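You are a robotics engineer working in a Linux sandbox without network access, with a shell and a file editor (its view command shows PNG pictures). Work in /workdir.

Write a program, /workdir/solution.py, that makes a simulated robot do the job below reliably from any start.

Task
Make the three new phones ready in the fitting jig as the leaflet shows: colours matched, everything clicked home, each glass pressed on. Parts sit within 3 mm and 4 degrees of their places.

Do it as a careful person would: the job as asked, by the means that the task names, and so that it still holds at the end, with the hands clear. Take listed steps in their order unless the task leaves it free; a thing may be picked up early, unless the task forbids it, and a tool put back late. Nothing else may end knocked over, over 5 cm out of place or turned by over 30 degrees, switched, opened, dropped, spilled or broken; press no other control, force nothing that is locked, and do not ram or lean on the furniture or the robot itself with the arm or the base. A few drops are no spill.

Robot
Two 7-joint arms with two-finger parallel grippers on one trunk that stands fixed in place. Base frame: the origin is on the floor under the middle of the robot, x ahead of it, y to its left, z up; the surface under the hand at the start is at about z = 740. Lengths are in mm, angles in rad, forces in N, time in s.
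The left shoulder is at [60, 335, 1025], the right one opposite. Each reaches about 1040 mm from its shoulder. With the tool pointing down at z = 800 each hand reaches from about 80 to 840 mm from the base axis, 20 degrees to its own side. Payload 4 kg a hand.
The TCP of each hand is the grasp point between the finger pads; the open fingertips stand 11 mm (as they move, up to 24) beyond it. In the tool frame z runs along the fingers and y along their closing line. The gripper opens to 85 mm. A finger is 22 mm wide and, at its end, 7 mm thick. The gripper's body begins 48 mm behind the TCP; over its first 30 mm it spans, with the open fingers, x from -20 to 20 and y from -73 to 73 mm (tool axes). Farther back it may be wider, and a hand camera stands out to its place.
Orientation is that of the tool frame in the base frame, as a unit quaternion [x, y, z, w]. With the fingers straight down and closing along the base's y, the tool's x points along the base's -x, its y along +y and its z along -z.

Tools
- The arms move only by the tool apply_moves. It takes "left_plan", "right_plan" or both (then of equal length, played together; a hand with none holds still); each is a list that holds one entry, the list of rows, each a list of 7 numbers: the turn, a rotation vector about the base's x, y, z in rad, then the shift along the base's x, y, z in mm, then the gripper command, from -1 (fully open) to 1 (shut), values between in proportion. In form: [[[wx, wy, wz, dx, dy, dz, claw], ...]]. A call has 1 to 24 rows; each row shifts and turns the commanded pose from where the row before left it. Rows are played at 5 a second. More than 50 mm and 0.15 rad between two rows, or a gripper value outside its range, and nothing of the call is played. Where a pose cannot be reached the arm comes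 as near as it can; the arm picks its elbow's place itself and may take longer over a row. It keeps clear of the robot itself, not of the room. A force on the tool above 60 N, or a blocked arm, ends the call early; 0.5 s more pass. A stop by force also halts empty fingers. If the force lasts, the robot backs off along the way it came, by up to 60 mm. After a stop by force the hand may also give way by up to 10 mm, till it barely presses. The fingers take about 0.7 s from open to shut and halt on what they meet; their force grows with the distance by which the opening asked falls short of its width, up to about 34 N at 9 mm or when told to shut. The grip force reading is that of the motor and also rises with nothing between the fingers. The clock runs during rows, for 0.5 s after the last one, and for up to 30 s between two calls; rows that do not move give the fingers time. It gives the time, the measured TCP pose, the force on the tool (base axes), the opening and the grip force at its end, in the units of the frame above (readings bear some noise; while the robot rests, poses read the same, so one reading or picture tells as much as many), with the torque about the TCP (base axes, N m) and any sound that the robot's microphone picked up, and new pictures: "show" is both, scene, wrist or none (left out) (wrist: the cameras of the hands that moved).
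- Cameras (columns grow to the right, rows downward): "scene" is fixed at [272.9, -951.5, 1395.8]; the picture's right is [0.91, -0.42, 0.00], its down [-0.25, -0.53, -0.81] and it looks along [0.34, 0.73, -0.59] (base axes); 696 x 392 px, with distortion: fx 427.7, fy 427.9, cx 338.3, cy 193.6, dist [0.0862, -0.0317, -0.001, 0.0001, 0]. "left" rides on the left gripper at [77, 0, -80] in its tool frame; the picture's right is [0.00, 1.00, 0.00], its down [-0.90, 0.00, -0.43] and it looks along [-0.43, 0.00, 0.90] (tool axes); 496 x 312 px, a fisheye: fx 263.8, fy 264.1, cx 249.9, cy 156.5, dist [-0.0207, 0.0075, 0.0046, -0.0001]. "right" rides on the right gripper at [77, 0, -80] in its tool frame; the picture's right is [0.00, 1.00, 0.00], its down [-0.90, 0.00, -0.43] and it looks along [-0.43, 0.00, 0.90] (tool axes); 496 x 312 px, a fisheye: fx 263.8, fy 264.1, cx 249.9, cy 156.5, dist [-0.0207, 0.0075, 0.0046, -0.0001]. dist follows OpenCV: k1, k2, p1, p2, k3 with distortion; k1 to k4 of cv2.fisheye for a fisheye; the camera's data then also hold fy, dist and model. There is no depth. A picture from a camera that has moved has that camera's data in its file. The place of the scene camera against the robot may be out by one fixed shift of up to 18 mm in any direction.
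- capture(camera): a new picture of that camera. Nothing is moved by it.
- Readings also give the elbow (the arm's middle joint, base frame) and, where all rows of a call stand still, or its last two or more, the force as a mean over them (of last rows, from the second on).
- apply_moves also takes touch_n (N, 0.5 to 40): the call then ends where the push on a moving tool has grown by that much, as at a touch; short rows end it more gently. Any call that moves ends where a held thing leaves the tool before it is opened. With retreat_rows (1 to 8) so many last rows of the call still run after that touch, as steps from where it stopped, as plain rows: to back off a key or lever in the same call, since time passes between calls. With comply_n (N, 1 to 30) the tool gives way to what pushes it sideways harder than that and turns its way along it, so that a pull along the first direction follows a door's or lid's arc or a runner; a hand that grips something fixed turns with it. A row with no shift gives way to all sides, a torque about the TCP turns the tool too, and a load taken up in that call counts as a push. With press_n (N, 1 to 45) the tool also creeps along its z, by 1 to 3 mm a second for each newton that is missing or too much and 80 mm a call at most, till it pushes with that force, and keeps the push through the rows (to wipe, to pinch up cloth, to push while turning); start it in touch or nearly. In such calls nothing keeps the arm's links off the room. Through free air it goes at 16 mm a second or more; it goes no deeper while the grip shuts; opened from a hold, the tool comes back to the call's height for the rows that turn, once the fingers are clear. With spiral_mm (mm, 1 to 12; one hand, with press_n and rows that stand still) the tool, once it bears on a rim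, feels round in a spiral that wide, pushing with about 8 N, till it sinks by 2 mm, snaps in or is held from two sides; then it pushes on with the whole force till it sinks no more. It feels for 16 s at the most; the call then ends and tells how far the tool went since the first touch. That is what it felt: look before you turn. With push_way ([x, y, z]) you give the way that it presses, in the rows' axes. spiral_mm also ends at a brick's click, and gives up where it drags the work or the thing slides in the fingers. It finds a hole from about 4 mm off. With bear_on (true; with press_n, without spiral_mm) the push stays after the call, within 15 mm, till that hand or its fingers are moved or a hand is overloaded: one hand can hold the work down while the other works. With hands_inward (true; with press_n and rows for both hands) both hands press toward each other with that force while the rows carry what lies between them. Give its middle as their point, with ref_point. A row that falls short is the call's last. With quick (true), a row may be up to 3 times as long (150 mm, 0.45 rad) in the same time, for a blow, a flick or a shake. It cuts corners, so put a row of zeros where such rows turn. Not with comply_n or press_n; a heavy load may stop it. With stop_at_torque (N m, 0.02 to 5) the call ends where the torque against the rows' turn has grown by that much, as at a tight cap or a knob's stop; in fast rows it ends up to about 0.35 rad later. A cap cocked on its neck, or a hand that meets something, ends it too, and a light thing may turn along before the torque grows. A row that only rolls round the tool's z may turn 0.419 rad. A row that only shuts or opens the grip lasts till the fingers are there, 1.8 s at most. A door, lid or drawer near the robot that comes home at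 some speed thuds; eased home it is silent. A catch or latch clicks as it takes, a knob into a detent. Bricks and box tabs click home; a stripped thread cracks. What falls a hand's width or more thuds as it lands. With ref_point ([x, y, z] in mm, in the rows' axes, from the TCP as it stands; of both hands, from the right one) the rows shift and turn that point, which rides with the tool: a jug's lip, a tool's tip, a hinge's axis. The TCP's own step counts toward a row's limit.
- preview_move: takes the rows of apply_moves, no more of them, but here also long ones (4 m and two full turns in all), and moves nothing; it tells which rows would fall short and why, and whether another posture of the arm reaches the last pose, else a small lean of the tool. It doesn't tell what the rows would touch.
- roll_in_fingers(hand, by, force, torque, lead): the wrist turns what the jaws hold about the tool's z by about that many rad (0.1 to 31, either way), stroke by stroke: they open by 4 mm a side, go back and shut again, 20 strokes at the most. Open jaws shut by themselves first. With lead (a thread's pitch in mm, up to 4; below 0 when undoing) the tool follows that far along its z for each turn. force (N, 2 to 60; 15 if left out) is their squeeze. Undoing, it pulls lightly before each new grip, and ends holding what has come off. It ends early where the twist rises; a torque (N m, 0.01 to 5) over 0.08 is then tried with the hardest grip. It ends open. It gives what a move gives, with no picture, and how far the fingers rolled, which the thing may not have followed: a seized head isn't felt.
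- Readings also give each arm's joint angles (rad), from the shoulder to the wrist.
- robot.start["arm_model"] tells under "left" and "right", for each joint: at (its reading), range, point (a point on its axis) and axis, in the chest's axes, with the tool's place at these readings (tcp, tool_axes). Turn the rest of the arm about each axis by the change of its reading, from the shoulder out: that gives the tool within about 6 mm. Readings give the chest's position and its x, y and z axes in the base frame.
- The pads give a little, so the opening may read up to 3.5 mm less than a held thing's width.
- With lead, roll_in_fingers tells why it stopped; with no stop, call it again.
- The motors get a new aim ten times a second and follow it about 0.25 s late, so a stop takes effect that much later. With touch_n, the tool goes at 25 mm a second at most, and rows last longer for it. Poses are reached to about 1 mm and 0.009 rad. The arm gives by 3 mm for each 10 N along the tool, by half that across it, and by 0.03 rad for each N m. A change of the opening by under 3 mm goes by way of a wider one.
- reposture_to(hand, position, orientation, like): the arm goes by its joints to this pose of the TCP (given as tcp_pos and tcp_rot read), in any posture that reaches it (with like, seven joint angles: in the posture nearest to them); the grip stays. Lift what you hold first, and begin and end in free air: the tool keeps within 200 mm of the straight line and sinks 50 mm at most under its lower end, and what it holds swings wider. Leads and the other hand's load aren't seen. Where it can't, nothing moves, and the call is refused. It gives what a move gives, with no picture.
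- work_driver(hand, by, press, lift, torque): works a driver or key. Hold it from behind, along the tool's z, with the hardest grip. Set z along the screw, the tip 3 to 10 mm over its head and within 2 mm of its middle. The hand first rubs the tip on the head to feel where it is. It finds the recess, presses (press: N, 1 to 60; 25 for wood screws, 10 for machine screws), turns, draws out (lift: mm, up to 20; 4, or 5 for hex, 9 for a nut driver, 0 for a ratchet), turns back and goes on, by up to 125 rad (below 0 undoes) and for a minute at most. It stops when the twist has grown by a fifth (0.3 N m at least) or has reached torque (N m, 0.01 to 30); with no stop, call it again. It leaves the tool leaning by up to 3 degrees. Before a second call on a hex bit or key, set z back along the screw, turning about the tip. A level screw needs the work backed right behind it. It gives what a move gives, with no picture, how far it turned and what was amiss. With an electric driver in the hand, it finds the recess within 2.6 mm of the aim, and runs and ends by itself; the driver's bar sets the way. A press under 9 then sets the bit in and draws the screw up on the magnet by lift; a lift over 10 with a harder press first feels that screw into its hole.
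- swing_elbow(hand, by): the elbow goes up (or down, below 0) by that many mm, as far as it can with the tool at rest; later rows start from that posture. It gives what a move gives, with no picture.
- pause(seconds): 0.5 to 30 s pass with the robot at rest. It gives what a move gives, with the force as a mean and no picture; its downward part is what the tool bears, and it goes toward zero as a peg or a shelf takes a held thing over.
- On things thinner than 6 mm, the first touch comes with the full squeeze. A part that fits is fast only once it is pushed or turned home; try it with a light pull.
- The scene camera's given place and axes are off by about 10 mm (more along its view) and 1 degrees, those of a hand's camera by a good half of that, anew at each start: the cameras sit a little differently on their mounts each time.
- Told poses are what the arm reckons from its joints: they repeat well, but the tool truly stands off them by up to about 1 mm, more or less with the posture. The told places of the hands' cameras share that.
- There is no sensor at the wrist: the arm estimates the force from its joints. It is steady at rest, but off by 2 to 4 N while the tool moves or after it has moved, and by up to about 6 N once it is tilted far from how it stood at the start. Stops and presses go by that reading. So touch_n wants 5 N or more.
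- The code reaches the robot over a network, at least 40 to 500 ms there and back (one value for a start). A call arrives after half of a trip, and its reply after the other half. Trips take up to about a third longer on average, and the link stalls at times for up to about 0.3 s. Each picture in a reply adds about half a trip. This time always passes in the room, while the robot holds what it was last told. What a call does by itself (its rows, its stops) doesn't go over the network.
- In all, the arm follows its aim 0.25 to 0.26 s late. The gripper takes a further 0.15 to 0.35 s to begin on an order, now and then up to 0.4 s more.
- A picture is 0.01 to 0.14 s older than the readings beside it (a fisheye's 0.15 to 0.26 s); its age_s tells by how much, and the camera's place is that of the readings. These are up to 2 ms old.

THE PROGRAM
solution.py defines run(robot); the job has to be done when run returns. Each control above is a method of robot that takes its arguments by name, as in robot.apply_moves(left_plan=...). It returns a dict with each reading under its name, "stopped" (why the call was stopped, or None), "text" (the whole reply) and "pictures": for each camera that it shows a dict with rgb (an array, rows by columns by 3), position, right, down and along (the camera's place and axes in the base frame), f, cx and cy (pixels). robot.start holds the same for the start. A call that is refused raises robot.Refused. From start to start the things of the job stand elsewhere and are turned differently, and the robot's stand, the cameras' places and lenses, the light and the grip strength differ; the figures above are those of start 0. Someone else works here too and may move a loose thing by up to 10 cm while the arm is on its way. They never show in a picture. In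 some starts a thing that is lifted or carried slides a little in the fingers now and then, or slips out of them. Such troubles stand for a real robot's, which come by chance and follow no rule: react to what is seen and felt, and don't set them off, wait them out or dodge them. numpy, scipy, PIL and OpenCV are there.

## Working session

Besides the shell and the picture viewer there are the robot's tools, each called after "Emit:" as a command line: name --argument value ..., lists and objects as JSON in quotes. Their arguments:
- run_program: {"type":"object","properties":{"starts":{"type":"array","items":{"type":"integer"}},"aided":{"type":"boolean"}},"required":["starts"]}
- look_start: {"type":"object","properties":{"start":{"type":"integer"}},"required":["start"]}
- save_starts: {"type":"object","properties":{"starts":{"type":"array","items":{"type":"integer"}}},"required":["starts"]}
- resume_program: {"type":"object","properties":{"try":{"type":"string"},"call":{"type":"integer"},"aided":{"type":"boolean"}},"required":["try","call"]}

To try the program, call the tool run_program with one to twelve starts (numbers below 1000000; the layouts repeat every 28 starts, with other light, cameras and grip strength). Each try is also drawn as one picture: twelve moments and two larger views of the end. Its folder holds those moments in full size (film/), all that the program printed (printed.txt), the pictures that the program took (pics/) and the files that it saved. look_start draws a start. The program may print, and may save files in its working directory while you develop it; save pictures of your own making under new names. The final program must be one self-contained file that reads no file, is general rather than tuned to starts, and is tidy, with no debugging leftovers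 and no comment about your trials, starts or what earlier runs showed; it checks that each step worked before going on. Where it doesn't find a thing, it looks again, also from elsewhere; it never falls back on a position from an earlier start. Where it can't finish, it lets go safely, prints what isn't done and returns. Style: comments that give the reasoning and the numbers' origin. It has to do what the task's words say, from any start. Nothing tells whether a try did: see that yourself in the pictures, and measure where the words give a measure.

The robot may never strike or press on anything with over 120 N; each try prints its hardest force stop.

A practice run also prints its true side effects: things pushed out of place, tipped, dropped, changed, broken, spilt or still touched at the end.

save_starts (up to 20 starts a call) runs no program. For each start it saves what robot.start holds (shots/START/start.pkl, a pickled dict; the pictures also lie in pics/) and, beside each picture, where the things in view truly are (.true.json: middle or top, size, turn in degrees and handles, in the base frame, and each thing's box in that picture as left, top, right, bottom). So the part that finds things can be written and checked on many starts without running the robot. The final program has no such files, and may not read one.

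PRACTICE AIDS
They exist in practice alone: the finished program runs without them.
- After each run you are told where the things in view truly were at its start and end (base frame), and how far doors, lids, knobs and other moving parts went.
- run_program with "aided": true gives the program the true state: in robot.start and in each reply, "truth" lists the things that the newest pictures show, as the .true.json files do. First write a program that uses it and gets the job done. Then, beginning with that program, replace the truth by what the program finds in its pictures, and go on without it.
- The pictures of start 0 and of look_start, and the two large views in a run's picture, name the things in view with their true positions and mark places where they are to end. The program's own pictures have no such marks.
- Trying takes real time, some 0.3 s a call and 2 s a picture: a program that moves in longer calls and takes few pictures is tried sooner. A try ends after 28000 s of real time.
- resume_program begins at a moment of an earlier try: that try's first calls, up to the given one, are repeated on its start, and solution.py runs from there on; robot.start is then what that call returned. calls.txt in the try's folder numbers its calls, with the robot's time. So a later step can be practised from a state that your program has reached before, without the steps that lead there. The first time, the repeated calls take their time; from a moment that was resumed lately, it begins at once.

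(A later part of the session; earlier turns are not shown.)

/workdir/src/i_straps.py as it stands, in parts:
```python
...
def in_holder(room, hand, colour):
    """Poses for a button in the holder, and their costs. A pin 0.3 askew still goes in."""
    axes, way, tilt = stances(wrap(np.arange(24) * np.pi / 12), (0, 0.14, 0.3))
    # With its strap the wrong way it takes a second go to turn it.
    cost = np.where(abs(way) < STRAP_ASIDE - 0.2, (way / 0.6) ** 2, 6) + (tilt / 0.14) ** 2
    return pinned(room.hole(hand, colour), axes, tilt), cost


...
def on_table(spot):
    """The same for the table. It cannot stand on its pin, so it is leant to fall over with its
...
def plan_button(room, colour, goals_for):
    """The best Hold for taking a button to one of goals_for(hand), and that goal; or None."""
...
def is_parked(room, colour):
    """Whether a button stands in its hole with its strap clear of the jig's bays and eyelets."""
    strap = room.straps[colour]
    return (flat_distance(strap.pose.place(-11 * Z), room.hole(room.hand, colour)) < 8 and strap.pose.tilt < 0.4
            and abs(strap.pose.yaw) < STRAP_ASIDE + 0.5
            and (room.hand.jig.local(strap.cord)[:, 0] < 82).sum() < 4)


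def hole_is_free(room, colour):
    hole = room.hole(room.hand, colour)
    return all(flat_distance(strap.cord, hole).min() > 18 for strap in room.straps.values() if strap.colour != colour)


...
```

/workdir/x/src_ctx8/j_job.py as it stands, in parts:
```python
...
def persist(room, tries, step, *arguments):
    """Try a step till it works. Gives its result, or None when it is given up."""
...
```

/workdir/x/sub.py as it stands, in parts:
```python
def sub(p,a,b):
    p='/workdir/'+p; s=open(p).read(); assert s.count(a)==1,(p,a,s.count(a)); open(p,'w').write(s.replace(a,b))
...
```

```bash
cd /workdir && cat src/g_room.py src/h_flat.py
```

```text
# ---------------------------------------------------------------- the room

FIELD = np.array([600.0, -50.0, TABLE]), (320, 660)    # what the hands can work on: middle, half sizes
# Where each hand's camera looks from 280 mm up; the pictures overlap by a part's length.
SURVEY = {"left": [(440, 430), (440, 200), (720, 430), (720, 200), (740, 0)],
          "right": [(440, -20), (440, -240), (440, -470), (720, -500), (720, -260)]}


def gaps(points, boxes):
    """How near the points come to each box; below 0 inside it."""
    x, y, yaw, half_x, half_y, top = np.array(boxes).T
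    dx, dy, cos, sin = points[:, :1] - x, points[:, 1:2] - y, np.cos(yaw), np.sin(yaw)
    return np.maximum(np.maximum(abs(dx * cos + dy * sin) - half_x, abs(dy * cos - dx * sin) - half_y),
                      points[:, 2:] - top).min(0)


def crowding(points, boxes, inside=np.inf):
    """A cost that begins 3 mm from an obstacle, and jumps by `inside` within one."""
    room = gaps(points, boxes)
    return float((np.maximum(1 - room / 3, 0) ** 2).sum()) + (inside if room.min() < 0 else 0)


def same_place(pose, share, other):
    """Whether a fit is that of the thing at another pose. Shifted along it, most edges still match."""
    x, y, _ = abs(other.local(pose.p))
    return abs(np.sin(pose.yaw - other.yaw)) < 0.15 and y < 8 and x < (8 if share > 0.8 else 70)


@dataclass(eq=False)
class Loose:
    """A flat part that is not home yet, where it was last seen or let go."""
    part: Part
    pose: Pose
    missed: int = 0                    # how many grips at it have failed

    def overlaps(self, other):
        outline = self.pose.place(rounded_outline(*self.part.size[:2], self.part.size[3], 6.0)[0])
        return (rounded_distance(other.pose.local(outline), *other.part.size[:2], other.part.size[3]).min() < 0
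                or flat_distance(self.pose.p, other.pose.p) < 20)


class Strap:
    """A strap as it was last seen: its button's pose, and points along its cord."""

    def __init__(self, colour):
        self.colour, self.name = colour, f"{colour} strap's button"
        self.pose, self.cord = None, np.zeros((1, 3))
        self.missed = 0                # how many grips at it have failed in a row
        self.pinned = False


class Room:
    """What is known about the table and the things on it."""

    def __init__(self, robot):
        self.ear = Ear()
        self.earlier = 0               # how many of the ear's sounds came before the present step
        self.hands = [Hand(robot, side, self.ear) for side in ("left", "right")]
        self.hand = self.hands[1]      # the one at work; the other one is parked
        self.bays, self.holder = {}, None
        self.survey, self.stands, self.loose = None, [], []
        self.seated = {colour: [] for colour in COLOURS}
        self.straps = {colour: Strap(colour) for colour in COLOURS}
        self.rounds = 0                # how often the table has been surveyed anew
        self.blanks = []               # places that proved to hold no such thing: name, point

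    @property
    def heard(self):
        """The last sound of the present step, or None."""
        return self.ear.sounds[-1] if len(self.ear.sounds) > self.earlier else None

    @property
    def clicked(self):
        return self.heard == "snap"

    @property
    def joint_lost(self):
        """Whether fewer joints hold, by the ear's count, than the finished steps have made."""
        return self.ear.joints < (sum(part.snaps for parts in self.seated.values() for part in parts)
                                  + sum(strap.pinned for strap in self.straps.values()))

    def begin_step(self):
        self.earlier = len(self.ear.sounds)

    def use(self, hand):
        self.other(hand).park()
        self.hand = hand
        return hand

    def other(self, hand):
        return self.hands[hand is self.hands[0]]

    def hand_near(self, point):
        """The hand at work, unless the point lies well on the other one's side."""
        if self.hand.sign * point[1] < -60:
            self.use(self.other(self.hand))
        return self.hand

    def learn(self):
        """Calibrate both cameras, find the fixed things, and note where the loose ones lie."""
        close, wide = [], []
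        for hand in self.hands[::-1]:
            close += calibrate(self.use(hand))
            wide += self.sweep(hand)
        self.survey = Survey(wide)
        self.bays, self.holder = read_labels(close), find_holder(close)
        leaflet = find_leaflet(close + wide, self.holder)
        for hand in self.hands:
            hand.leaflet = hand.jig @ leaflet
        # Bumpers before phones, as their stand, seen through them, is dark and has a phone's shape.
        for part in (*map(Case, COLOURS), Bumper(), Phone(), Glass()):
            self.search(part)
        self.note_straps()

    def sweep(self, hand, height=280.0, aside=0.0):
        hand.set_opening(OPEN)
        views = []
        for x, y in SURVEY[hand.side]:
            hand.travel(hand.view_pose(np.array([x, y, TABLE]), height, aside=aside), 900)
            views.append(hand.look())
        return views

    def look_round(self):
        """Survey the table anew, each time from other places."""
        self.rounds += 1
        height, aside = 240 + 20 * (self.rounds % 3), 0.15 * (-1) ** self.rounds
        hands = self.hand, self.other(self.hand)
        self.survey = Survey([view for hand in hands for view in self.sweep(self.use(hand), height, aside)])

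    def withdraw(self):
        for hand in self.hands:
            hand.park()

    # -- places, as a hand reckons them

    def bay(self, hand, colour, part):
        return hand.jig @ Pose.level(0, self.bays[colour], part.seat)

    def hole(self, hand, colour):
        """The hole in the strap holder behind that colour's bay."""
        return (hand.jig @ self.holder).place([0, HOLE_PITCH * np.sign(self.bays[colour]), 0])

    def eyelet(self, hand, colour):
        return self.bay(hand, colour, Case).place(Case.EYELET)

    def obstacles(self, but=None):
        """Boxes round all that is known, but for one loose part or strap."""
        jig = self.hand.jig
        boxes = [[0, 0, 0, 9999, 9999, TABLE], *self.stands, box(jig, 0, 0, *np.divide(JIG_SIZE, 2), 0),
                 box(jig @ self.holder, 0, 0, 12, 120, 0)]
        for y, end, side in product(BAYS, (1, -1), (1, -1)):    # the bays' corner brackets
            boxes += [box(jig, 56 * end, y + 34.5 * side, 13, 2.5, 5), box(jig, 66.5 * end, y + 28 * side, 2.5, 9, 5)]
        for colour, parts in self.seated.items():
            boxes += [b for part in parts for b in part.boxes(self.bay(self.hand, colour, part))]
        boxes += [b for thing in self.loose if thing is not but for b in thing.part.boxes(thing.pose)]
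        return boxes + [box(Pose.level(*strap.pose.p), 0, 0, 8, 8, 8)
                        for strap in self.straps.values() if strap is not but and strap.pose is not None]

    def free_spot(self, near, half_x, half_y, but=None):
        """A bare place of that size on the table before the jig, within both hands' reach."""
        boxes = self.obstacles(but)[1:]
        cords = np.concatenate([strap.cord for strap in self.straps.values() if strap is not but])
        area = level_grid([0, 0, 0], half_x, half_y, 10.0).reshape(-1, 3)
        spots = level_grid([420, 0, TABLE], 60, 240, 20.0).reshape(-1, 3)

        def merit(spot):
            on_cord = np.max(abs(cords - spot)[:, :2] - [half_x, half_y], axis=1).min()
            return min(gaps(spot + area - 20 * Z, boxes).min(), on_cord, 10) - 0.01 * flat_distance(spot, near)
        return max(spots, key=merit)

    def spare_place(self, thing):
        """A pose on the table with room for a flat part and the fingers beside it."""
        return Pose.level(*self.free_spot(np.array([440, 0, TABLE]), 75, 50, but=thing))

    # -- finding things in the survey

    def is_blank(self, name, point):
        return any(name == other and flat_distance(point, place) < 30 for other, place in self.blanks)

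    def in_bay(self, pose, share):
        """Whether a fit is that of a bay: a pad, or a part that is home."""
        return any(same_place(pose, share, self.hand.jig @ Pose.level(0, y, 0)) for y in BAYS)

    def is_other(self, thing, pose, share):
        """Whether a fit is that of another loose part, or of one of the same kind that is home."""
        others = [other.pose for other in self.loose if other is not thing]
        others += [self.bay(self.hand, colour, part) for colour, parts in self.seated.items()
                   for part in parts if part.name == thing.part.name]
        return any(same_place(pose, share, other) for other in others)

    def behind_leaflet(self, points):
        """The leaflet stands up, so in a chart of the table it covers a widening strip."""
        q = self.hand.leaflet.local(points)
        return (q[..., 0] > 0) & (abs(q[..., 1]) < LEAFLET_HALF + 0.7 * q[..., 0])

    def search(self, part):
        """Note the likeliest parts of that kind in the survey, as many as are still wanted."""
        home = [other.name for parts in self.seated.values() for other in parts].count(part.name)
        count = (1 if isinstance(part, Case) else 3) - home
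        self.loose = [thing for thing in self.loose if thing.part.name != part.name]
        found = [hit for height in {TABLE, TABLE + part.rest} for hit in part.spot(self.survey, *FIELD, height)]
        roughs = [rough for _, rough in sorted(found, key=lambda hit: -hit[0])
                  if not self.behind_leaflet(rough.p) and not self.is_blank(part.name, rough.p)]
        # From so high up the marks may not show. Most parts lie level, while false fits tend to lean.
        fits = [part.settle(rough, self.survey.view_of(rough.p), unmarked=0.75) for rough in roughs[:14]]
        things = []
        for pose, share in sorted(fits, key=lambda fit: -fit[1] * (1 if fit[0].tilt < 0.02 else 0.7)):
            thing = Loose(part, pose)
            if (len(things) < count and share > 0.3 and not self.in_bay(pose, share) and not self.is_other(thing, pose, share)
                    and all(flat_distance(pose.p, other.pose.p) > 20 for other in things)):
                things.append(thing)
                self.loose.append(thing)
                if part.rest and abs(pose.p[2] - TABLE - part.rest) < 3 and pose.tilt < 0.05 and not self.rounds:
                    self.stands += part.stand(pose)

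    def strap_patches(self, source, colour, centre, reach):
        """Patches of that colour, apart from its case and the print, the most strap-like first.

        Each comes as its thickest point, where the button should be, and all its points.
        """
        grid = level_grid([*centre[:2], TABLE + 10], *reach, 1.5)
        value, seen = source.chart(colour, grid)
        label = self.hand.jig.local(grid) - [-77, self.bays[colour], 0]
        mask = (value > 0.5) & seen & ~self.behind_leaflet(grid) & (rounded_distance(label, 14, 56, 1) > 2)
        cases = [thing.pose for thing in self.loose if thing.part.feature == colour]
        for case in cases + [self.bay(self.hand, colour, Case)] * bool(self.seated[colour]):
            mask &= rounded_distance(case.local(grid), 127, 62, 9) > 5
            mask &= flat_distance(grid, case.place(Case.EYELET)) > 11
        mask = cv2.morphologyEx(mask.astype(np.uint8), cv2.MORPH_OPEN, np.ones((2, 2)))
        depth = cv2.distanceTransform(mask, cv2.DIST_L2, 3)
        count, labels = cv2.connectedComponents(cv2.dilate(mask, np.ones((7, 7))))
        patches = []
        for inside in ((labels == k) & (mask > 0) for k in range(1, count)):
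            area = inside.sum() * 1.5 ** 2
            if 100 < area < 3000:      # a whole strap covers about 1000 square mm
                patches.append((abs(np.log(area / 1000)), grid[inside][depth[inside].argmax()], grid[inside][::5]))
        return [patch[1:] for patch in sorted(patches, key=lambda patch: patch[0])]

    def note_straps(self):
        """Note where the survey shows the straps."""
        for strap in self.straps.values():
            for _, points in self.strap_patches(self.survey, strap.colour, *FIELD)[:1]:
                strap.cord = points


# ---------------------------------------------------------------- fitting the flat parts

CARRY = TABLE + 85                     # TCP height at which a part clears a tab that stands in the jig


@dataclass
class Hold:
    """A way to take a thing: the hand, its pose at the thing, and its pose in the thing's frame."""
    hand: Hand
    tool: Pose
    grip: Pose
    thing: object
    width: float
    opening: float                     # of the fingers as they come down, and as they let go

    @property
    def firm(self):
        """Whether the opening is the thing's width; the pads give by a few tenths."""
        return abs(self.hand.width - self.width) < min(2.5, 0.6 * self.width)


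def plan_part(room, thing, goal_for):
    """The best Hold for taking a part to goal_for(hand) without a new grip, or None."""
    part, boxes = thing.part, room.obstacles(but=thing)
    pitches = np.arange(-part.steepest, part.steepest + 0.01, 0.07)
    best, hold = np.inf, None
    for way, (spot, height, bite_cost), flip, pitch in product((thing.pose, thing.pose.reversed())[:1 + part.two_ways],
                                                               part.bites, (0, np.pi), pitches):
        grip = part.grip(spot, height, flip, pitch)
        for hand, roll, (tight, slack) in product(room.hands, part.rolls, enumerate(part.slacks)):
            tool = way.varied([0, 0, 0.5 * part.size[1] * abs(roll), 1000 * roll, 0, 0]) @ grip
            cost = (bite_cost + (pitch / 0.15) ** 2 + 30 * abs(roll) + 0.1 * flip + 1.5 * tight
                    + 0.5 * (hand is not room.hand) + hand.strain(tool) + hand.strain(goal_for(hand) @ grip))
            if cost < best and hand.leaflet_gap(tool, OPEN) > 5:
                cost += crowding(tool.place(hand_sweep(part.width + slack, part.width)), boxes, inside=6)
                if cost < best:
                    best, hold = cost, Hold(hand, tool, grip, thing, part.width, part.width + slack)
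    return hold


def find_again(room, thing, view):
    """Bring a part's pose up to date; someone may have moved it by 10 cm. False if it is gone."""
    part = thing.part
    fits = [part.settle(thing.pose, view)]
    if fits[0][1] < 0.75 or room.is_other(thing, *fits[0]):
        hits = [hit for height in {TABLE, TABLE + part.rest, JIG_TOP + part.seat}
                for hit in part.spot(view, thing.pose.p, (120, 120), height)]
        fits += [part.settle(rough, view) for _, rough in sorted(hits, key=lambda hit: -hit[0])[:10]]
    fits = [(pose, share) for pose, share in fits if share > 0.5 and not room.is_other(thing, pose, share)]
    if fits:
        thing.pose = likeliest(fits)[0]
    return bool(fits)


def look_aside(thing, first):
    """Take a second picture 60 mm to the side of the first, for a part's height and tilt."""
    hand = first.hand
    side = np.sign((hand.shoulder - thing.pose.p) @ heading(hand.yaw + np.pi / 2))
    hand.travel(hand.view_pose(thing.pose.p, 170, 0.25, 0.35 * side, hand.yaw), CARRY)
    pose, share = thing.part.triangulate(thing.pose, [first, hand.look()])
    if share > 0.5:
        thing.pose = pose


def look_for(room, thing, hold):
    """Look at a part from over its grip, and failing that from higher up."""
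    hand = room.use(hold.hand) if hold else room.hand_near(thing.pose.p)
    hand.set_opening(OPEN)
    poses = [hand.view_pose(thing.pose.p, height, back) for height, back in ((190, 0.3), (280, 0.4))]
    for pose in [hand.drawn_in(hold.tool.raised(70)), *poses] if hold else poses:
        hand.travel(pose, CARRY)
        view = hand.look()
        if find_again(room, thing, view):
            if not isinstance(thing.part, Glass):
                look_aside(thing, view)
            return
    room.loose.remove(thing)
    room.blanks.append((thing.part.name, thing.pose.p))
    raise Setback(f"the {thing.part.name} is not where it was")


def take_part(room, thing, goal_for):
    """Grip a part and lift it. Gives the Hold, or None if no hand can take it to that goal."""
    part = thing.part
    look_for(room, thing, plan_part(room, thing, goal_for))
    hold = plan_part(room, thing, goal_for)
    if hold is None:
        return None
    hand = room.use(hold.hand)
    hand.set_opening(hold.opening)
    hand.travel(hold.tool.raised(part.size[2] + 6), CARRY)
    # A last look from just above: it is the most exact, and shows if the part has been moved.
    pose, share = part.refit(thing.pose, hand.look())
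    if part.two_ways and pose.R[:, 0] @ thing.pose.R[:, 0] < 0:
        pose = pose.reversed()
    change = pose @ thing.pose.inverse()
    if share < 0.5 or np.linalg.norm(pose.p - thing.pose.p) > 8 or abs(change.yaw) > 0.15:
        raise Setback(f"the {part.name} has moved")
    thing.pose, hold.tool = pose, change @ hold.tool
    thing.missed += 1
    hand.move(hold.tool.raised(part.size[2] + 4))
    if hand.descend(hold.tool, touch=7, step=3.0) > 2.5:
        raise Setback(f"the fingers met something over the {part.name}")
    hand.set_opening(part.squeeze)
    if not hold.firm:
        raise Setback(f"the fingers missed the {part.name}")
    hand.load, thing.missed = hold, 0
    hand.lift(6)
    # Where it overlaps another part, it is drawn away from that, so as not to turn it over.
    away = sum((unit((pose.p - other.pose.p) * [1, 1, 0]) for other in room.loose
                if other is not thing and other.overlaps(thing)), np.zeros(3))
    if away.any():
        hand.move(hand.drawn_in(hand.aim.shifted(40 * unit(away) + 8 * Z)), 10.0)
    return hold


def carry_part(hold, goal):
    """Bring the held part over its goal, and see how far it has slid in the fingers. Gives the picture."""
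    hand, part = hold.hand, hold.thing.part
    hand.travel(hand.drawn_in((goal @ hold.grip).raised(part.hover)), CARRY)
    if not hold.firm:
        raise Setback(f"the {part.name} has slipped out")
    view = hand.look()
    pose = part.in_hand(hand.pose @ hold.grip.inverse(), view)
    if pose is not None:
        hold.grip = pose.inverse() @ hand.pose
    return view


def lower_part(hold, goal):
    """Bring the held part down at its goal till it touches. Gives the tool's pose for it to be home."""
    tool = goal @ hold.grip
    hold.hand.home_in(tool.raised(8))  # the rims that it goes between are up to 6 high
    hold.hand.descend(tool.raised(-3), touch=5, step=1.2)
    return tool


def let_go(hold):
    """Open the fingers and rise. Notes where the thing was left."""
    hand = hold.hand
    hold.thing.pose = hand.pose @ hold.grip.inverse()
    hand.set_opening(hold.opening)
    hand.load = None
    hand.lift(45)


def put_aside(room, hold):
    """Lay the held part on the table before the jig, where either hand can grip it anew."""
    goal = room.spare_place(hold.thing)
    carry_part(hold, goal)
    lower_part(hold, goal)
    let_go(hold)


def misfit(thing, goal, view):
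    """How far the ends of a part that was let go are off its goal, in the worst of the three
    directions; endless if it isn't to be seen there."""
    pose, share = thing.part.fit(goal, view)
    if share < 0.5:
        return np.inf
    thing.pose = pose
    ends = np.array([-X, X]) * thing.part.size[0] / 2
    return abs(goal.local(pose.place(ends * np.sign(pose.R[:, 0] @ goal.R[:, 0]))) - ends).max()


def push_on(room, point_for, opening, force, rows=5):
    """Push down on point_for(hand) with the tips of the empty fingers, as upright as may be."""
    def choice(hand, flip, lean):
        axes = tool_axes(hand.jig.yaw + flip, -lean * Y)
        tool = Pose(point_for(hand) + FINGER_HALF * np.sin(lean) * Z - tip_reach(opening) * axes[:, 2], axes)
        return (lean / 0.15) ** 2 + 0.1 * flip + (hand is not room.hand) + hand.strain(tool), hand, tool

    _, hand, tool = min((choice(*way) for way in product(room.hands, (0, np.pi), np.arange(0, 0.5, 0.04))),
                        key=lambda found: found[0])
    room.use(hand).set_opening(opening)
    hand.travel(tool.raised(6), CARRY)
    hand.move(tool.raised(6))
    hand.descend(tool.raised(-2))
    hand.press(force, rows)
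    hand.lift(45)


def push_part(room, part, colour, along=0.0):
    """Push on a part that lies in its bay."""
    push_on(room, lambda hand: room.bay(hand, colour, part).place([along, 0, part.size[2]]), part.astride, part.push)


def click_part(room, hold, colour):
    """Press a case, a phone or a bumper home."""
    hand, thing, part = hold.hand, hold.thing, hold.thing.part
    goal = room.bay(hand, colour, part)
    carry_part(hold, goal)
    tool = lower_part(hold, goal)
    if not room.clicked:
        hand.press(part.push)
    if not room.clicked and hand.pose.p[2] > tool.p[2] + 2.2:    # it stands on a rim
        hand.press(part.push, spiral_mm=3)
    let_go(hold)
    miss = misfit(thing, goal, hand.look())
    for along in (0, -35, 35):
        if part.snaps and not room.clicked and miss < 4.5:
            push_part(room, part, colour, along)
    if part.snaps and not room.clicked:
        raise Setback(f"the {part.name} did not click home")
    # The pictures are out by up to 3.5 in the bay; a part on top of its brackets is 5 too high.
    if miss > 4.5 and not (part.snaps and miss == np.inf):
        raise Setback(f"the {part.name} does not lie right")


def inside_bumper(room, view, colour):
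    """The place for a glass, by the bumper in a picture; the case has some play in its bay."""
    goal = room.bay(view.hand, colour, Glass)
    bumper, share = fit_edges(Bumper(), room.bay(view.hand, colour, Bumper), [view], LEVEL)
    return Pose.level(*bumper.p[:2], goal.p[2], bumper.yaw) if share > 0.5 and flat_distance(bumper.p, goal.p) < 4 else goal


def lay_glass(room, hold, colour):
    """Lay a glass into its bumper, where it has 1.6 to spare all round, and press it on.

    It is pressed only once it is seen to lie inside: on the rim it would prise the bumper off.
    """
    thing, glass = hold.thing, hold.thing.part

    def check(limit):
        view = room.hand.look()
        if misfit(thing, inside_bumper(room, view, colour), view) > limit:
            raise Setback("the glass does not lie inside its bumper")

    view = carry_part(hold, room.bay(hold.hand, colour, glass))
    lower_part(hold, inside_bumper(room, view, colour))
    let_go(hold)
    check(1.8)
    push_on(room, lambda hand: room.bay(hand, colour, glass).place(0.7 * Z), glass.astride, glass.push, rows=15)
    check(2.6)


def seat_part(room, thing, colour):
    """Take a part to a bay and press it home; a Setback if it isn't."""
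    part = thing.part
    hold = take_part(room, thing, lambda hand: room.bay(hand, colour, part))
    if hold is None:
        hold = take_part(room, thing, lambda hand: room.spare_place(thing))
        if hold is not None:
            put_aside(room, hold)
        raise Setback(f"no hand can take the {part.name} to its bay in one go")
    (lay_glass if isinstance(part, Glass) else click_part)(room, hold, colour)
    room.loose.remove(thing)
    room.seated[colour].append(part)


def fit_part(room, part, colour):
    """One try at fitting a part of that kind in a bay."""
    def known():
        return [thing for thing in room.loose if thing.part.name == part.name]

    if all(thing.missed >= 2 for thing in known()):
        room.look_round()
        room.search(part)
    if not known():
        raise Setback(f"no {part.name} is to be seen")
    goal = room.bay(room.hand, colour, part)
    # First one that lies in the bay's way; of two that overlap, the one that lies askew is on top.
    seat_part(room, max(known(), key=lambda thing: (
        thing.overlaps(Loose(part, goal)), -thing.missed,
        any(thing.overlaps(other) for other in known() if other is not thing) * abs(np.sin(thing.pose.yaw - goal.yaw)),
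        -flat_distance(thing.pose.p, goal.p))), colour)
```

```bash
cd /workdir && cat src/i_straps.py
```

```text
# ---------------------------------------------------------------- the straps
# The straps lie anywhere, also in the cases and on the jig, and their buttons may be tipped
# over. So each button is first stood in the strap holder behind its bay, strap away from the
# jig. That clears the way, and leaves a short move to the eyelet for the leaflet's last step.

BUTTON_WIDTH = 2 * BUTTON_RADIUS
BUTTON_SLACKS = (14.0, 7.0)            # how much wider the fingers come down: as a rule, and at least
BITE = 3.5                             # the grip's middle: this far from an end, and inside the tips
CORD_ROOT = np.array([(x, y, -3.0) for x in (8, 12) for y in (-3.5, 3.5)])
# A hole takes a pin from about 1 mm off. The pads centre a button across them, not along them.
HOPS = [(0, 0), (-1.8, 0), (1.8, 0), (0, 1.8), (0, -1.8), (-3.4, 0), (3.4, 0),
        *product((-1.8, 1.8), repeat=2), (-5, 0), (5, 0), *product((-3.4, 3.4), (-1.8, 1.8))]
BESIDE = 150.0                         # from hand to hand when both work; a gripper's body is 146 wide
STRAP_ASIDE = 0.9                      # within this of straight ahead, a strap misses the jig and the next hole


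def button_grips(button):
    """All ways to grip a button by its top or, at a cost, its foot: the tool's poses in its frame, and the costs."""
    level = np.cross(button.R[:, 2], Z) @ button.R     # the closing line that is level is among them
    spins = np.arctan2(-level[0], level[1]) + np.arange(24) * np.pi / 12
    foot, spin, pitch, along = np.array(list(product((0, 1), spins, np.arange(-14, 15) * 0.13, (-6.5, -4, 0, 4, 6.5)))).T
    axes = turn(spin[:, None] * Z) @ turn((pitch + np.pi * foot)[:, None] * Y) @ DOWN
    tip, middles = tip_reach(BUTTON_WIDTH), ((BUTTON_HALF - BITE) * (1 - 2 * foot))[:, None] * Z
    grips = Pose(middles - axes[..., 0] * along[:, None] - axes[..., 2] * (tip - BITE), axes)
    x, y, z = ((CORD_ROOT - grips.p[:, None]) @ axes).transpose(2, 0, 1)
    on_cord = np.minimum(np.minimum(FINGER_HALF + 3 - abs(x), tip + 3 - z), abs(y) - 5).max(1).clip(0)
    return grips, 0.5 * on_cord ** 2 + 0.5 * (along / 6.5) ** 2 + 2 * foot


def cord_in_way(strap, tools, opening):
    """The cost of the cord that the fingers would come down on, taken to be as high as its root.

    Each of its points stands for 3 mm of it. The fingers push a short stretch aside; a long one stops them.
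    """
    distance = flat_distance(strap.cord, strap.pose.p)
    cord = strap.cord[(distance > BUTTON_RADIUS + 2) & (distance < 40)] * [1, 1, 0]
    cord = cord + max(strap.pose.place(CORD_ROOT[:2])[:, 2].mean(), TABLE + 3) * Z
    x, y, z = ((cord - tools.p[:, None]) @ tools.R).transpose(2, 0, 1)
    count = ((abs(x) < FINGER_HALF) & (abs(abs(y) - opening / 2 - 3) < 4) & (z < tip_reach(opening) + 1)).sum(1)
    return np.where(count > 5, np.inf, 0.3 * count ** 2)


def stances(headings, tilts):
    """A button's axes for all these ways of its strap and of leaning; with heading and lean."""
    leans = [tilt * heading(k * np.pi / 4) for tilt in tilts for k in range(8 if tilt else 1)]
    way, lean = map(np.array, zip(*product(headings, leans)))
    return turn(lean) @ turn(way[:, None] * Z), way, np.linalg.norm(lean, axis=1)


def pinned(mouth, axes, tilt):
    """Poses of a button with its pin in a hole; leaning, its rim keeps it a little higher."""
    return Pose(mouth + (BUTTON_RADIUS * np.sin(tilt) - 4)[:, None] * Z + (BUTTON_HALF + 4) * axes[..., 2], axes)


def in_holder(room, hand, colour):
    """Poses for a button in the holder, and their costs. A pin 0.3 askew still goes in."""
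    axes, way, tilt = stances(wrap(np.arange(24) * np.pi / 12), (0, 0.14, 0.3))
    # With its strap the wrong way it takes a second go to turn it.
    cost = np.where(abs(way) < STRAP_ASIDE - 0.2, (way / 0.6) ** 2, 6) + (tilt / 0.14) ** 2
    return pinned(room.hole(hand, colour), axes, tilt), cost


def in_eyelet(room, hand, colour):
    """The same for its case's eyelet; the strap must not come to lie on the phone."""
    axes, way, tilt = stances(np.arange(-5, 6) * np.pi / 12, (0, 0.06, 0.14, 0.3))
    return pinned(room.eyelet(hand, colour) + Z, axes, tilt), (way / 0.6) ** 2 + (tilt / 0.08) ** 2


def on_table(spot):
    """The same for the table. It cannot stand on its pin, so it is leant to fall over with its
    top toward the robot, from where it is easiest to stand up. Off its head, it topples below 2.35."""
    axes, way, tilt = stances(wrap(np.arange(24) * np.pi / 12), (0.5, 0.9, 1.25, np.pi / 2, 1.8, 2.05))
    height = BUTTON_HALF * abs(np.cos(tilt)) + np.maximum(PIN * np.cos(tilt), BUTTON_RADIUS * np.sin(tilt))
    cost = 2 + 2 * axes[:, 0, 2] / np.sin(tilt) + 2 * np.maximum(-axes[:, 2, 0], 0) + 10 * ramp(tilt, 1.6, 2.1)
    return Pose(spot + height[:, None] * Z, axes), cost


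def burden(hand, tools, buttons, most):
    """The cost of the tool's lean and the arm's strain; endless if the fingers would reach under the button."""
    lean = np.arccos(np.clip(-tools.R[..., 2, 2], -1, 1))
    tips = tools.p[..., 2] + tools.R[..., 2, 2] * tip_reach(BUTTON_WIDTH) - abs(tools.R[..., 2, :2]) @ [FINGER_HALF, BUTTON_WIDTH]
    return np.where((lean < most) & (tips > buttons.p[..., 2] - BUTTON_HALF - 2), (lean / 0.4) ** 2, np.inf) + hand.strain(tools)


def hindrance(hand, tool, opening, boxes):
    """The cost of what stands round the hand."""
    cost = crowding(tool.place(hand_sweep(opening, BUTTON_WIDTH)), boxes)
    return cost if cost < np.inf and hand.leaflet_gap(tool, opening) > 5 else np.inf


def cheapest_goal(hand, grips, costs, goals, opening, boxes, bound=np.inf):
    """The best pair of a grip and a goal, if it costs less than `bound`: cost, the grip's index, goal."""
    poses, goal_cost = goals
    ends = poses[None] @ grips[:, None]
    total = costs[:, None] + goal_cost + burden(hand, ends, poses, 1.1)
    best = (bound, None, None)
    for k, g in zip(*np.unravel_index(np.argsort(total, axis=None)[:800], total.shape)):
        if total[k, g] >= best[0]:
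            break
        cost = total[k, g] + hindrance(hand, ends[k, g], opening, boxes)
        if cost < best[0]:
            best = (cost, k, poses[g])
    return best


def snag(room, strap):
    """Where along the leaflet's foot a cord may run in under it, or None.

    A button 97 or more from the foot, as in the holder, is too far off for its cord to do that.
    """
    x, y, _ = room.hand.leaflet.local(strap.cord).T
    caught = (x > -15) & (abs(y) < LEAFLET_HALF)
    near = strap.pose is None or room.hand.leaflet.local(strap.pose.p)[0] > -97
    return float(np.median(y[caught])) if near and caught.any() else None


def takers(room, strap):
    """The hands that may take a strap. At a snag, the other one needs room on the leaflet beside it."""
    y = snag(room, strap)
    return [hand for hand in room.hands if y is None or BESIDE - hand.sign * y < LEAFLET_HALF - 15]


def plan_button(room, colour, goals_for):
    """The best Hold for taking a button to one of goals_for(hand), and that goal; or None."""
    strap = room.straps[colour]
    boxes = room.obstacles(but=strap)
    grips, grip_cost = button_grips(strap.pose)
    tools = strap.pose @ grips
    best, plan = np.inf, None
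    for (tight, slack), hand in product(enumerate(BUTTON_SLACKS), takers(room, strap)):
        opening, goals = BUTTON_WIDTH + slack, goals_for(hand)
        costs = (grip_cost + burden(hand, tools, strap.pose, 0.65) + cord_in_way(strap, tools, opening)
                 + 1.5 * tight + 0.5 * (hand is not room.hand))
        for k in np.flatnonzero(costs < best):
            costs[k] += hindrance(hand, tools[k], opening, boxes)
        for some in np.array_split(np.argsort(costs), 70):    # the cheap grips first, a hundred at a time
            if costs[some[0]] < best:
                best, k, goal = cheapest_goal(hand, grips[some], costs[some], goals, opening, boxes, best)
                if goal is not None:
                    plan = Hold(hand, tools[some[k]], grips[some[k]], strap, BUTTON_WIDTH, opening), goal
    return plan


def button_hints(room, colour):
    """Places to look for a button, from the likeliest to a new survey of the table."""
    strap = room.straps[colour]
    if strap.pose is not None:
        yield strap.pose.p
        hand = room.hand
        hand.travel(hand.view_pose(strap.pose.p, 270, 0.35), CARRY)
        yield from (thickest for thickest, _ in room.strap_patches(hand.look(), colour, strap.pose.p, (170, 170))[:2])
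        room.look_round()
    patches = [thickest for thickest, _ in room.strap_patches(room.survey, colour, *FIELD)]
    # In or on the case of its own colour, a strap hardly shows in the survey.
    cases = [thing.pose.p for thing in room.loose if thing.part.feature == colour]
    yield from patches[:1] + cases + patches[1:4]
    room.look_round()
    yield from (thickest for thickest, _ in room.strap_patches(room.survey, colour, *FIELD)[:3])


def views_round(hand, point):
    """Three close pictures, far enough apart to tell height and lean."""
    hand.set_opening(OPEN)
    views = []
    for back, aside in ((0.35, 0.45), (0.35, -0.45), (0.05, 0.0)):
        hand.travel(hand.view_pose(np.array([*point[:2], TABLE + 12]), 145, back, aside), 800 if views else CARRY)
        views.append(hand.look())
    return views


def locate_button(room, colour):
    """Find a strap's button and its cord in close pictures."""
    strap = room.straps[colour]
    for near in button_hints(room, colour):
        for _ in range(2):
            views = views_round(room.hand_near(near), near)
            avoid = [room.eyelet(room.hand, colour) - 5 * Z]
            for case in [thing for thing in room.loose if thing.part.feature == colour]:
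                if flat_distance(case.pose.p, near) < 130:
                    find_again(room, case, views[2])
                avoid += [way.place(Case.EYELET - 2 * Z) for way in (case.pose, case.pose.reversed())]
            pose, score = find_button(views, colour, near, 75, avoid)
            if score < 0.3:
                break
            if flat_distance(pose.p, near) < 40:
                strap.pose = pose
                patches = room.strap_patches(Survey(views), colour, pose.p, (100, 100))
                strap.cord = np.concatenate([pose.p[None], *(points for _, points in patches[:2])])
                return
            near = pose.p              # at the pictures' edge: look at it squarely
    for _, strap.cord in room.strap_patches(room.survey, colour, *FIELD)[:1]:
        pull_by_cord(room, strap)
    raise Setback(f"the {strap.name} was not found")


def steady_leaflet(hand, y):
    """Set the shut fingers on the leaflet's face, low down, and leave them bearing on it."""
    spot = hand.leaflet.place([30 * LEAFLET_LEAN - 7, y, 30])
    outward = heading(hand.bearing(spot))

    def tool(lean):
        axes = tool_axes(hand.bearing(spot) + np.pi, lean * np.cross(outward, Z))    # camera on the upper side
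        return Pose(spot - tip_reach(0) * axes[:, 2], axes)

    goal = min(map(tool, (0.75, 0.65, 0.55, 0.85)), key=hand.strain)
    hand.set_opening(0.0)
    hand.travel(goal.shifted(20 * Z - 40 * goal.R[:, 2]), 900.0)
    hand.move(goal.raised(20), 15.0)
    hand.descend(goal.raised(-20), touch=5, step=2.0)
    # Nearly straight down, so that it stands the firmer without being pushed away.
    hand.play([REST] * 8, press_n=20.0, push_way=[0.2, 0.0, -0.98], bear_on=True)


def lift_strap(room, hold):
    """Lift a gripped strap just clear.

    A cord under the leaflet jams there and would drag it along. So the other hand steadies the
    leaflet while the cord is drawn out, which takes up to 8 N.
    """
    hand, y = hold.hand, snag(room, hold.thing)
    hand.load, hold.thing.missed = hold, 0
    hand.lift(14 if y is None else 8)
    if y is None:
        return
    helper = room.other(hand)
    try:
        steady_leaflet(helper, y + BESIDE * helper.sign)
        hand.move(hand.aim.raised(22), 4.0)
        gap = -hand.leaflet.local(hand.aim.place(tip_reach(0) * Z))[0]
        hand.move(hand.aim.shifted(min(gap - 112, 0) * heading(hand.leaflet.yaw)), 3.0)
    finally:
        helper.lift(60)
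        helper.park()


def release_button(room, hold):
    """Let go with the fingers as wide as there is room for; its springy cord, pressing on a
    pad, would lever the button out of its hole as they rise."""
    hand, boxes = hold.hand, room.obstacles(but=hold.thing)
    hold.opening = next((wide for wide in (56.0, 44.0) if hindrance(hand, hand.pose, wide, boxes) < np.inf), hold.opening)
    let_go(hold)


def take_button(room, hold):
    """Grip a button and lift it just clear."""
    hand, strap = room.use(hold.hand), hold.thing
    strap.missed += 1
    hand.set_opening(hold.opening)
    hand.travel(hold.tool.raised(18), CARRY)
    # A last look from just above shows whether it has been moved.
    scorer = ButtonView(hand.look(), strap.colour)
    score = polish_button([scorer], strap.pose.p, strap.pose.R[:, 2])[0]
    if scorer.blob(strap.pose.p[None])[0][0] and score < 0.2:
        raise Setback(f"the {strap.name} has moved")
    hand.move(hold.tool.raised(14))
    if hand.descend(hold.tool, touch=6, step=2.0) > 2.5:
        raise Setback(f"the fingers met something over the {strap.name}")
    hand.set_opening(0.0)
    if not hold.firm:
        raise Setback(f"the fingers missed the {strap.name}")
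    lift_strap(room, hold)


def carry_button(hold, goal):
    """High enough for the 75 mm strap to hang free; then down beyond the goal and back to it,
    so that the strap is drawn out behind the button and not under its pin."""
    hand, tool = hold.hand, goal @ hold.grip
    beyond = tool.shifted(45 * heading(goal.yaw) + 30 * Z)
    hand.travel(hand.leaning_out(beyond), TABLE + 150)
    hand.move(tool.raised(20), 12.0)


def find_hole(room, hold, goal, hops):
    """Lower the pin into its hole.

    Where it lands on the rim, 6 too high, it hops on to the next spot; rubbing round for the
    hole would drag the light holder along. As the button may have slid down in the fingers,
    a spot that is well lower than the others counts too.
    """
    hand, tool = hold.hand, goal @ hold.grip
    heights = {}

    def touch_down(hop):
        spot = tool.shifted(turn(Z * hand.yaw) @ [*hop, 0])
        if heights:
            hand.lift(8)
        hand.home_in(spot.raised(hand.aim.p[2] - spot.p[2] if heights else 14))
        heights[hop] = hand.descend(spot.raised(-2), touch=5, step=1.0) - 2
        if not hold.firm:
            raise Setback(f"the {hold.thing.name} has slipped out")

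    for hop in hops:
        touch_down(hop)
        lowest = min(heights, key=heights.get)
        if room.clicked:
            return
        if heights[lowest] < max(3, np.median(list(heights.values())) - 4):
            if lowest != hop:
                touch_down(lowest)
            return
    raise Setback(f"the pin of the {hold.thing.name} found no hole")


def spare_spot(room, strap):
    """A bare place for a strap on the table before its bay."""
    return room.free_spot(room.hole(room.hand, strap.colour) * [0, 1, 1] + 440 * X, 50, 50, but=strap)


def lay_button_aside(room, hold, goal=None):
    """Lay the held button on the table; without a goal, in the best way that its grip allows."""
    hand, strap = hold.hand, hold.thing
    if goal is None:
        spot = spare_spot(room, strap)
        goal = cheapest_goal(hand, hold.grip[None], np.zeros(1), on_table(spot), hold.opening, room.obstacles(but=strap))[2]
        goal = goal or Pose(spot + 13 * Z, hand.aim.R @ hold.grip.R.T)
    carry_button(hold, goal)
    hand.descend((goal @ hold.grip).raised(-1), touch=5)
    let_go(hold)
    strap.cord = strap.pose.p + np.arange(0, 80, 10)[:, None] * heading(goal.yaw)


def plan_cord(room, strap):
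    """The best Hold across a strap's cord, with none of it under the fingers; or None.

    Held well away from its button, the cord hangs straight and the button comes to lie anew.
    """
    boxes, hands, opening = np.array(room.obstacles(but=strap)), takers(room, strap), 26.0
    best, hold = np.inf, None
    for point, yaw, pitch in product(strap.cord[::2], np.arange(12) * np.pi / 6, (0, -0.25, 0.25)):
        spot = Pose.level(*point[:2], boxes[gaps(point[None] * [1, 1, 0], boxes) < 0, 5].max() + 2, yaw)
        axes = tool_axes(0, -pitch * Y)                # pitched, the fingers' lower corner does the gripping
        grip = Pose(np.array([24 * pitch, 0, FINGER_HALF * abs(pitch)]) - tip_reach(0) * axes[:, 2], axes)
        x, y, _ = abs(spot.local(strap.cord)).T
        cost = (((x < 16) & (abs(y - 17) < 8)).sum() - min(((x < 8) & (y < 4)).sum(), 8)
                + 20 * abs(pitch) + 0.2 * (spot.p[2] - TABLE))
        if strap.pose is not None:
            cost += 10 * ramp(flat_distance(point, strap.pose.p), 35, 10)
        for hand in hands if cost < best else ():
            total = (cost + hand.strain(spot @ grip) + (hand is not room.hand)
                     + hindrance(hand, spot.raised(1) @ grip, opening, boxes))
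            if total < best:
                best, hold = total, Hold(hand, spot @ grip, grip, strap, 4.0, opening)
    return hold


def pull_by_cord(room, strap):
    """Lift a strap by its cord and lay it on the open table, as its button is hemmed in or hidden."""
    middle = strap.cord.mean(0)
    hand = room.hand_near(middle)
    hand.set_opening(OPEN)
    hand.travel(hand.view_pose(middle, 190, 0.17), CARRY)
    patches = room.strap_patches(hand.look(), strap.colour, middle, (90, 90))
    strap.cord = patches[0][1] if patches else strap.cord
    hold = plan_cord(room, strap) if patches else None
    if hold is None:
        raise Setback(f"the {strap.colour} strap cannot be gripped where it lies")
    hand = room.use(hold.hand)
    hand.set_opening(hold.opening)
    hand.travel(hold.tool.raised(20), CARRY)
    hand.descend(hold.tool.raised(-12), touch=5)
    hand.move(hand.pose.raised(1))
    hold.width = hand.set_opening(0.0)                 # one strand, two, or the button itself
    if hold.width < 1:
        raise Setback(f"the fingers missed the {strap.colour} strap")
    lift_strap(room, hold)
    lay_button_aside(room, hold, Pose(spare_spot(room, strap) + 8 * Z, hand.aim.R @ hold.grip.R.T))


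def is_parked(room, colour):
    """Whether a button stands in its hole with its strap clear of the jig's bays and eyelets."""
    strap = room.straps[colour]
    return (flat_distance(strap.pose.place(-11 * Z), room.hole(room.hand, colour)) < 8 and strap.pose.tilt < 0.4
            and abs(strap.pose.yaw) < STRAP_ASIDE + 0.5
            and (room.hand.jig.local(strap.cord)[:, 0] < 82).sum() < 4)


def hole_is_free(room, colour):
    hole = room.hole(room.hand, colour)
    return all(flat_distance(strap.cord, hole).min() > 18 for strap in room.straps.values() if strap.colour != colour)


def park_strap(room, colour):
    """Stand a button in the holder, by way of the table if one grip won't do.

    While another strap covers its hole it waits on the table, and False says to come back.
    One that will not stand is left there, out of the way.
    """
    strap = room.straps[colour]
    for moves in range(5):
        locate_button(room, colour)
        if is_parked(room, colour):
            return True
        free, hopeful = hole_is_free(room, colour), moves < 4
        plan = plan_button(room, colour, lambda hand: in_holder(room, hand, colour)) if free and hopeful else None
        if plan and strap.missed <= 2:
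            take_button(room, plan[0])
            carry_button(*plan)
            find_hole(room, *plan, HOPS)
            release_button(room, plan[0])
            continue
        spot = spare_spot(room, strap)
        plan = plan_button(room, colour, lambda hand: on_table(spot))
        if plan is None or strap.missed > 2:
            pull_by_cord(room, strap)
        else:
            take_button(room, plan[0])
            lay_button_aside(room, *plan)
        if not free:
            return False
    return True


def is_pinned(room, colour):
    """Whether a button stands in its case's eyelet."""
    pose, eyelet = room.straps[colour].pose, room.eyelet(room.hand, colour)
    return flat_distance(pose.place(-11 * Z), eyelet) < 3.5 and pose.p[2] < eyelet[2] + BUTTON_HALF + 5


def push_button(room, colour):
    push_on(room, lambda hand: room.eyelet(hand, colour) + [4, 0, 2 * BUTTON_HALF + 1], 0.0, 15.0)


def pin_strap(room, colour):
    """One try at pinning a strap's button into its case's eyelet."""
    strap = room.straps[colour]
    locate_button(room, colour)
    plan = plan_button(room, colour, lambda hand: in_eyelet(room, hand, colour))
    if plan is None or strap.missed > 2:
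        park_strap(room, colour)
        raise Setback(f"the {strap.name} had to be set upright first")
    hold, goal = plan
    take_button(room, hold)
    if flat_distance(strap.pose.p, goal.p) > 90 or strap.pose.tilt > 0.4:
        carry_button(hold, goal)
    else:
        hold.hand.travel((goal @ hold.grip).raised(20), (goal @ hold.grip).p[2] + 20)
    find_hole(room, hold, goal, HOPS[:7])              # farther out it would land beside the eyelet
    if not room.clicked:
        hold.hand.press(13.0)                          # it snaps at about 5 N
    release_button(room, hold)
    locate_button(room, colour)
    if is_pinned(room, colour) and not room.clicked:   # it went in askew, and now stands straight
        push_button(room, colour)
    if not room.clicked:
        raise Setback(f"the {strap.name} did not click home")
    strap.pinned = True
```

```bash
cd /workdir && cat src/j_job.py
```

```text
# ---------------------------------------------------------------- the job

def recover(room):
    """After a setback: rise, lay down what is still held, and note where it is."""
    hand = room.hand
    hold = hand.load
    if hold is None:
        if hand.opening < 60:
            hand.set_opening(min(max(hand.width, hand.opening) + 8, OPEN))
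        hand.lift(30)
    elif not hold.firm:
        let_go(hold)
        pose = hold.thing.pose
        hold.thing.pose = Pose.level(*pose.p[:2], TABLE, pose.yaw)
    else:
        hand.lift(20)
        (put_aside if isinstance(hold.thing, Loose) else lay_button_aside)(room, hold)


def persist(room, tries, step, *arguments):
    """Try a step till it works. Gives its result, or None when it is given up."""
    setbacks = (Setback, room.hand.robot.Refused)
    for _ in range(tries):
        try:
            return step(room, *arguments) is not False
        except setbacks as why:
            print(f"Setback: {why}.")
        for _ in range(3):
            try:
                recover(room)
                break
            except setbacks as why:
                print(f"Setback while letting go: {why}.")
    return None


def clear_straps(room):
    """Stand all buttons in the holder: first those whose hole is free, and of those the nearest."""
    waiting = list(COLOURS)
    for _ in range(8):
        if waiting:
            colour = min(waiting, key=lambda colour: (
                not hole_is_free(room, colour), flat_distance(room.straps[colour].cord, room.hole(room.hand, colour)).min()))
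            if persist(room, 6, park_strap, colour) is not False:
                waiting.remove(colour)


def mend_joints(room, colour):
    """While something that was heard to come off is still off, press that bay's joints home again."""
    strap = room.straps[colour]
    for part, along in product([part for part in room.seated[colour] if part.snaps][-1:], (0, -35, 35)):
        if room.joint_lost:
            push_part(room, part, colour, along)
    if room.joint_lost and strap.pinned:
        locate_button(room, colour)
        if is_pinned(room, colour):
            push_button(room, colour)
        else:
            strap.pinned = False


def review_glass(room, colour):
    """See that a glass still lies inside its bumper; if two pictures deny it, it counts as loose again."""
    hand = room.hand_near(room.bay(room.hand, colour, Glass).p)
    thing = Loose(Glass(), room.bay(hand, colour, Glass))
    hand.set_opening(OPEN)
    for height, back in ((150, 0.45), (170, 0.2)):
        hand.travel(hand.view_pose(room.bay(hand, colour, Glass).p, height, back), CARRY)
        view = hand.look()
        if misfit(thing, inside_bumper(room, view, colour), view) < 3:
            return
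    room.seated[colour].pop()
    room.loose.append(thing)


def assemble(room):
    """Those of the leaflet's steps that are not done yet, in their order, each for all three bays."""
    for level, colour in product(range(4), COLOURS):
        if len(room.seated[colour]) == level:
            room.begin_step()
            persist(room, 8, fit_part, parts_for(colour)[level], colour)
            persist(room, 2, mend_joints, colour)
    for colour in COLOURS:
        if room.seated[colour] and not room.straps[colour].pinned:
            room.begin_step()
            persist(room, 8, pin_strap, colour)


def faults(room):
    """What is not done, as far as pictures and sounds have told."""
    found = [f"the {part.name} of the {colour} bay is not fitted"
             for colour in COLOURS for part in parts_for(colour)[len(room.seated[colour]):]]
    found += [f"the {strap.name} is not pinned" for strap in room.straps.values() if not strap.pinned]
    return found + ["a part was heard to come off, and did not click home again"] * room.joint_lost


def run(robot):
    room = Room(robot)
    if persist(room, 3, Room.learn):
        clear_straps(room)
        for _ in range(2):             # the second round makes good what the review finds
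            assemble(room)
            for colour in COLOURS:
                persist(room, 2, mend_joints, colour)
                if len(room.seated[colour]) == 4:
                    persist(room, 2, review_glass, colour)
            if not faults(room):
                break
    persist(room, 3, Room.withdraw)
    for fault in faults(room):
        print(f"Not done: {fault}.")
    if not faults(room):
        print("All three phones are ready.")
```

```bash
cd /workdir && cat > /tmp/e1.py <<'EOF'
import sys; sys.path.insert(0,'x')
from sub import sub
sub('src/i_straps.py','''        if is_parked(room, colour):
            return True
        free, hopeful = hole_is_free(room, colour), moves < 4
        plan = plan_button(room, colour, lambda hand: in_holder(room, hand, colour)) if free and hopeful else None
        if plan and strap.missed <= 2:
''','''        if is_parked(room, colour) and not strap.awkward:
            return True
        free = hole_is_free(room, colour)
        hopeful = free and moves < 4 and not strap.awkward
        plan = plan_button(room, colour, lambda hand: in_holder(room, hand, colour)) if hopeful else None
        if plan:
''')
sub('src/i_straps.py','''        plan = plan_button(room, colour, lambda hand: on_table(spot))
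        if plan is None or strap.missed > 2:
''','''        plan = None if strap.awkward else plan_button(room, colour, lambda hand: on_table(spot))
        if plan is None:
''')
sub('src/i_straps.py','''    if plan is None or strap.missed > 2:
        park_strap''','''    if plan is None or strap.awkward:
        park_strap''')
sub('src/g_room.py','''        self.pinned = False


class Room:''','''        self.pinned = False

    @property
    def awkward(self):
        """Whether the button had better be laid anew than be tried again as it lies."""
        return self.missed >= 2


class Room:''')
sub('src/j_job.py','persist(room, 8, pin_strap, colour)','persist(room, 10, pin_strap, colour)')
sub('src/j_job.py','persist(room, 6, park_strap, colour)','persist(room, 8, park_strap, colour)')
EOF
python3 /tmp/e1.py && python3 build.py x/dev.py x/trace.py && python3 -c "import solution" && rm -f log.txt && ls runs | tail -3 && df -h /workdir | tail -1 && du -sh runs
```

```text
026_start94
026_start99
027_start101
/dev/vda        252G  5.5G   76G   7% /
4.0G	runs
```

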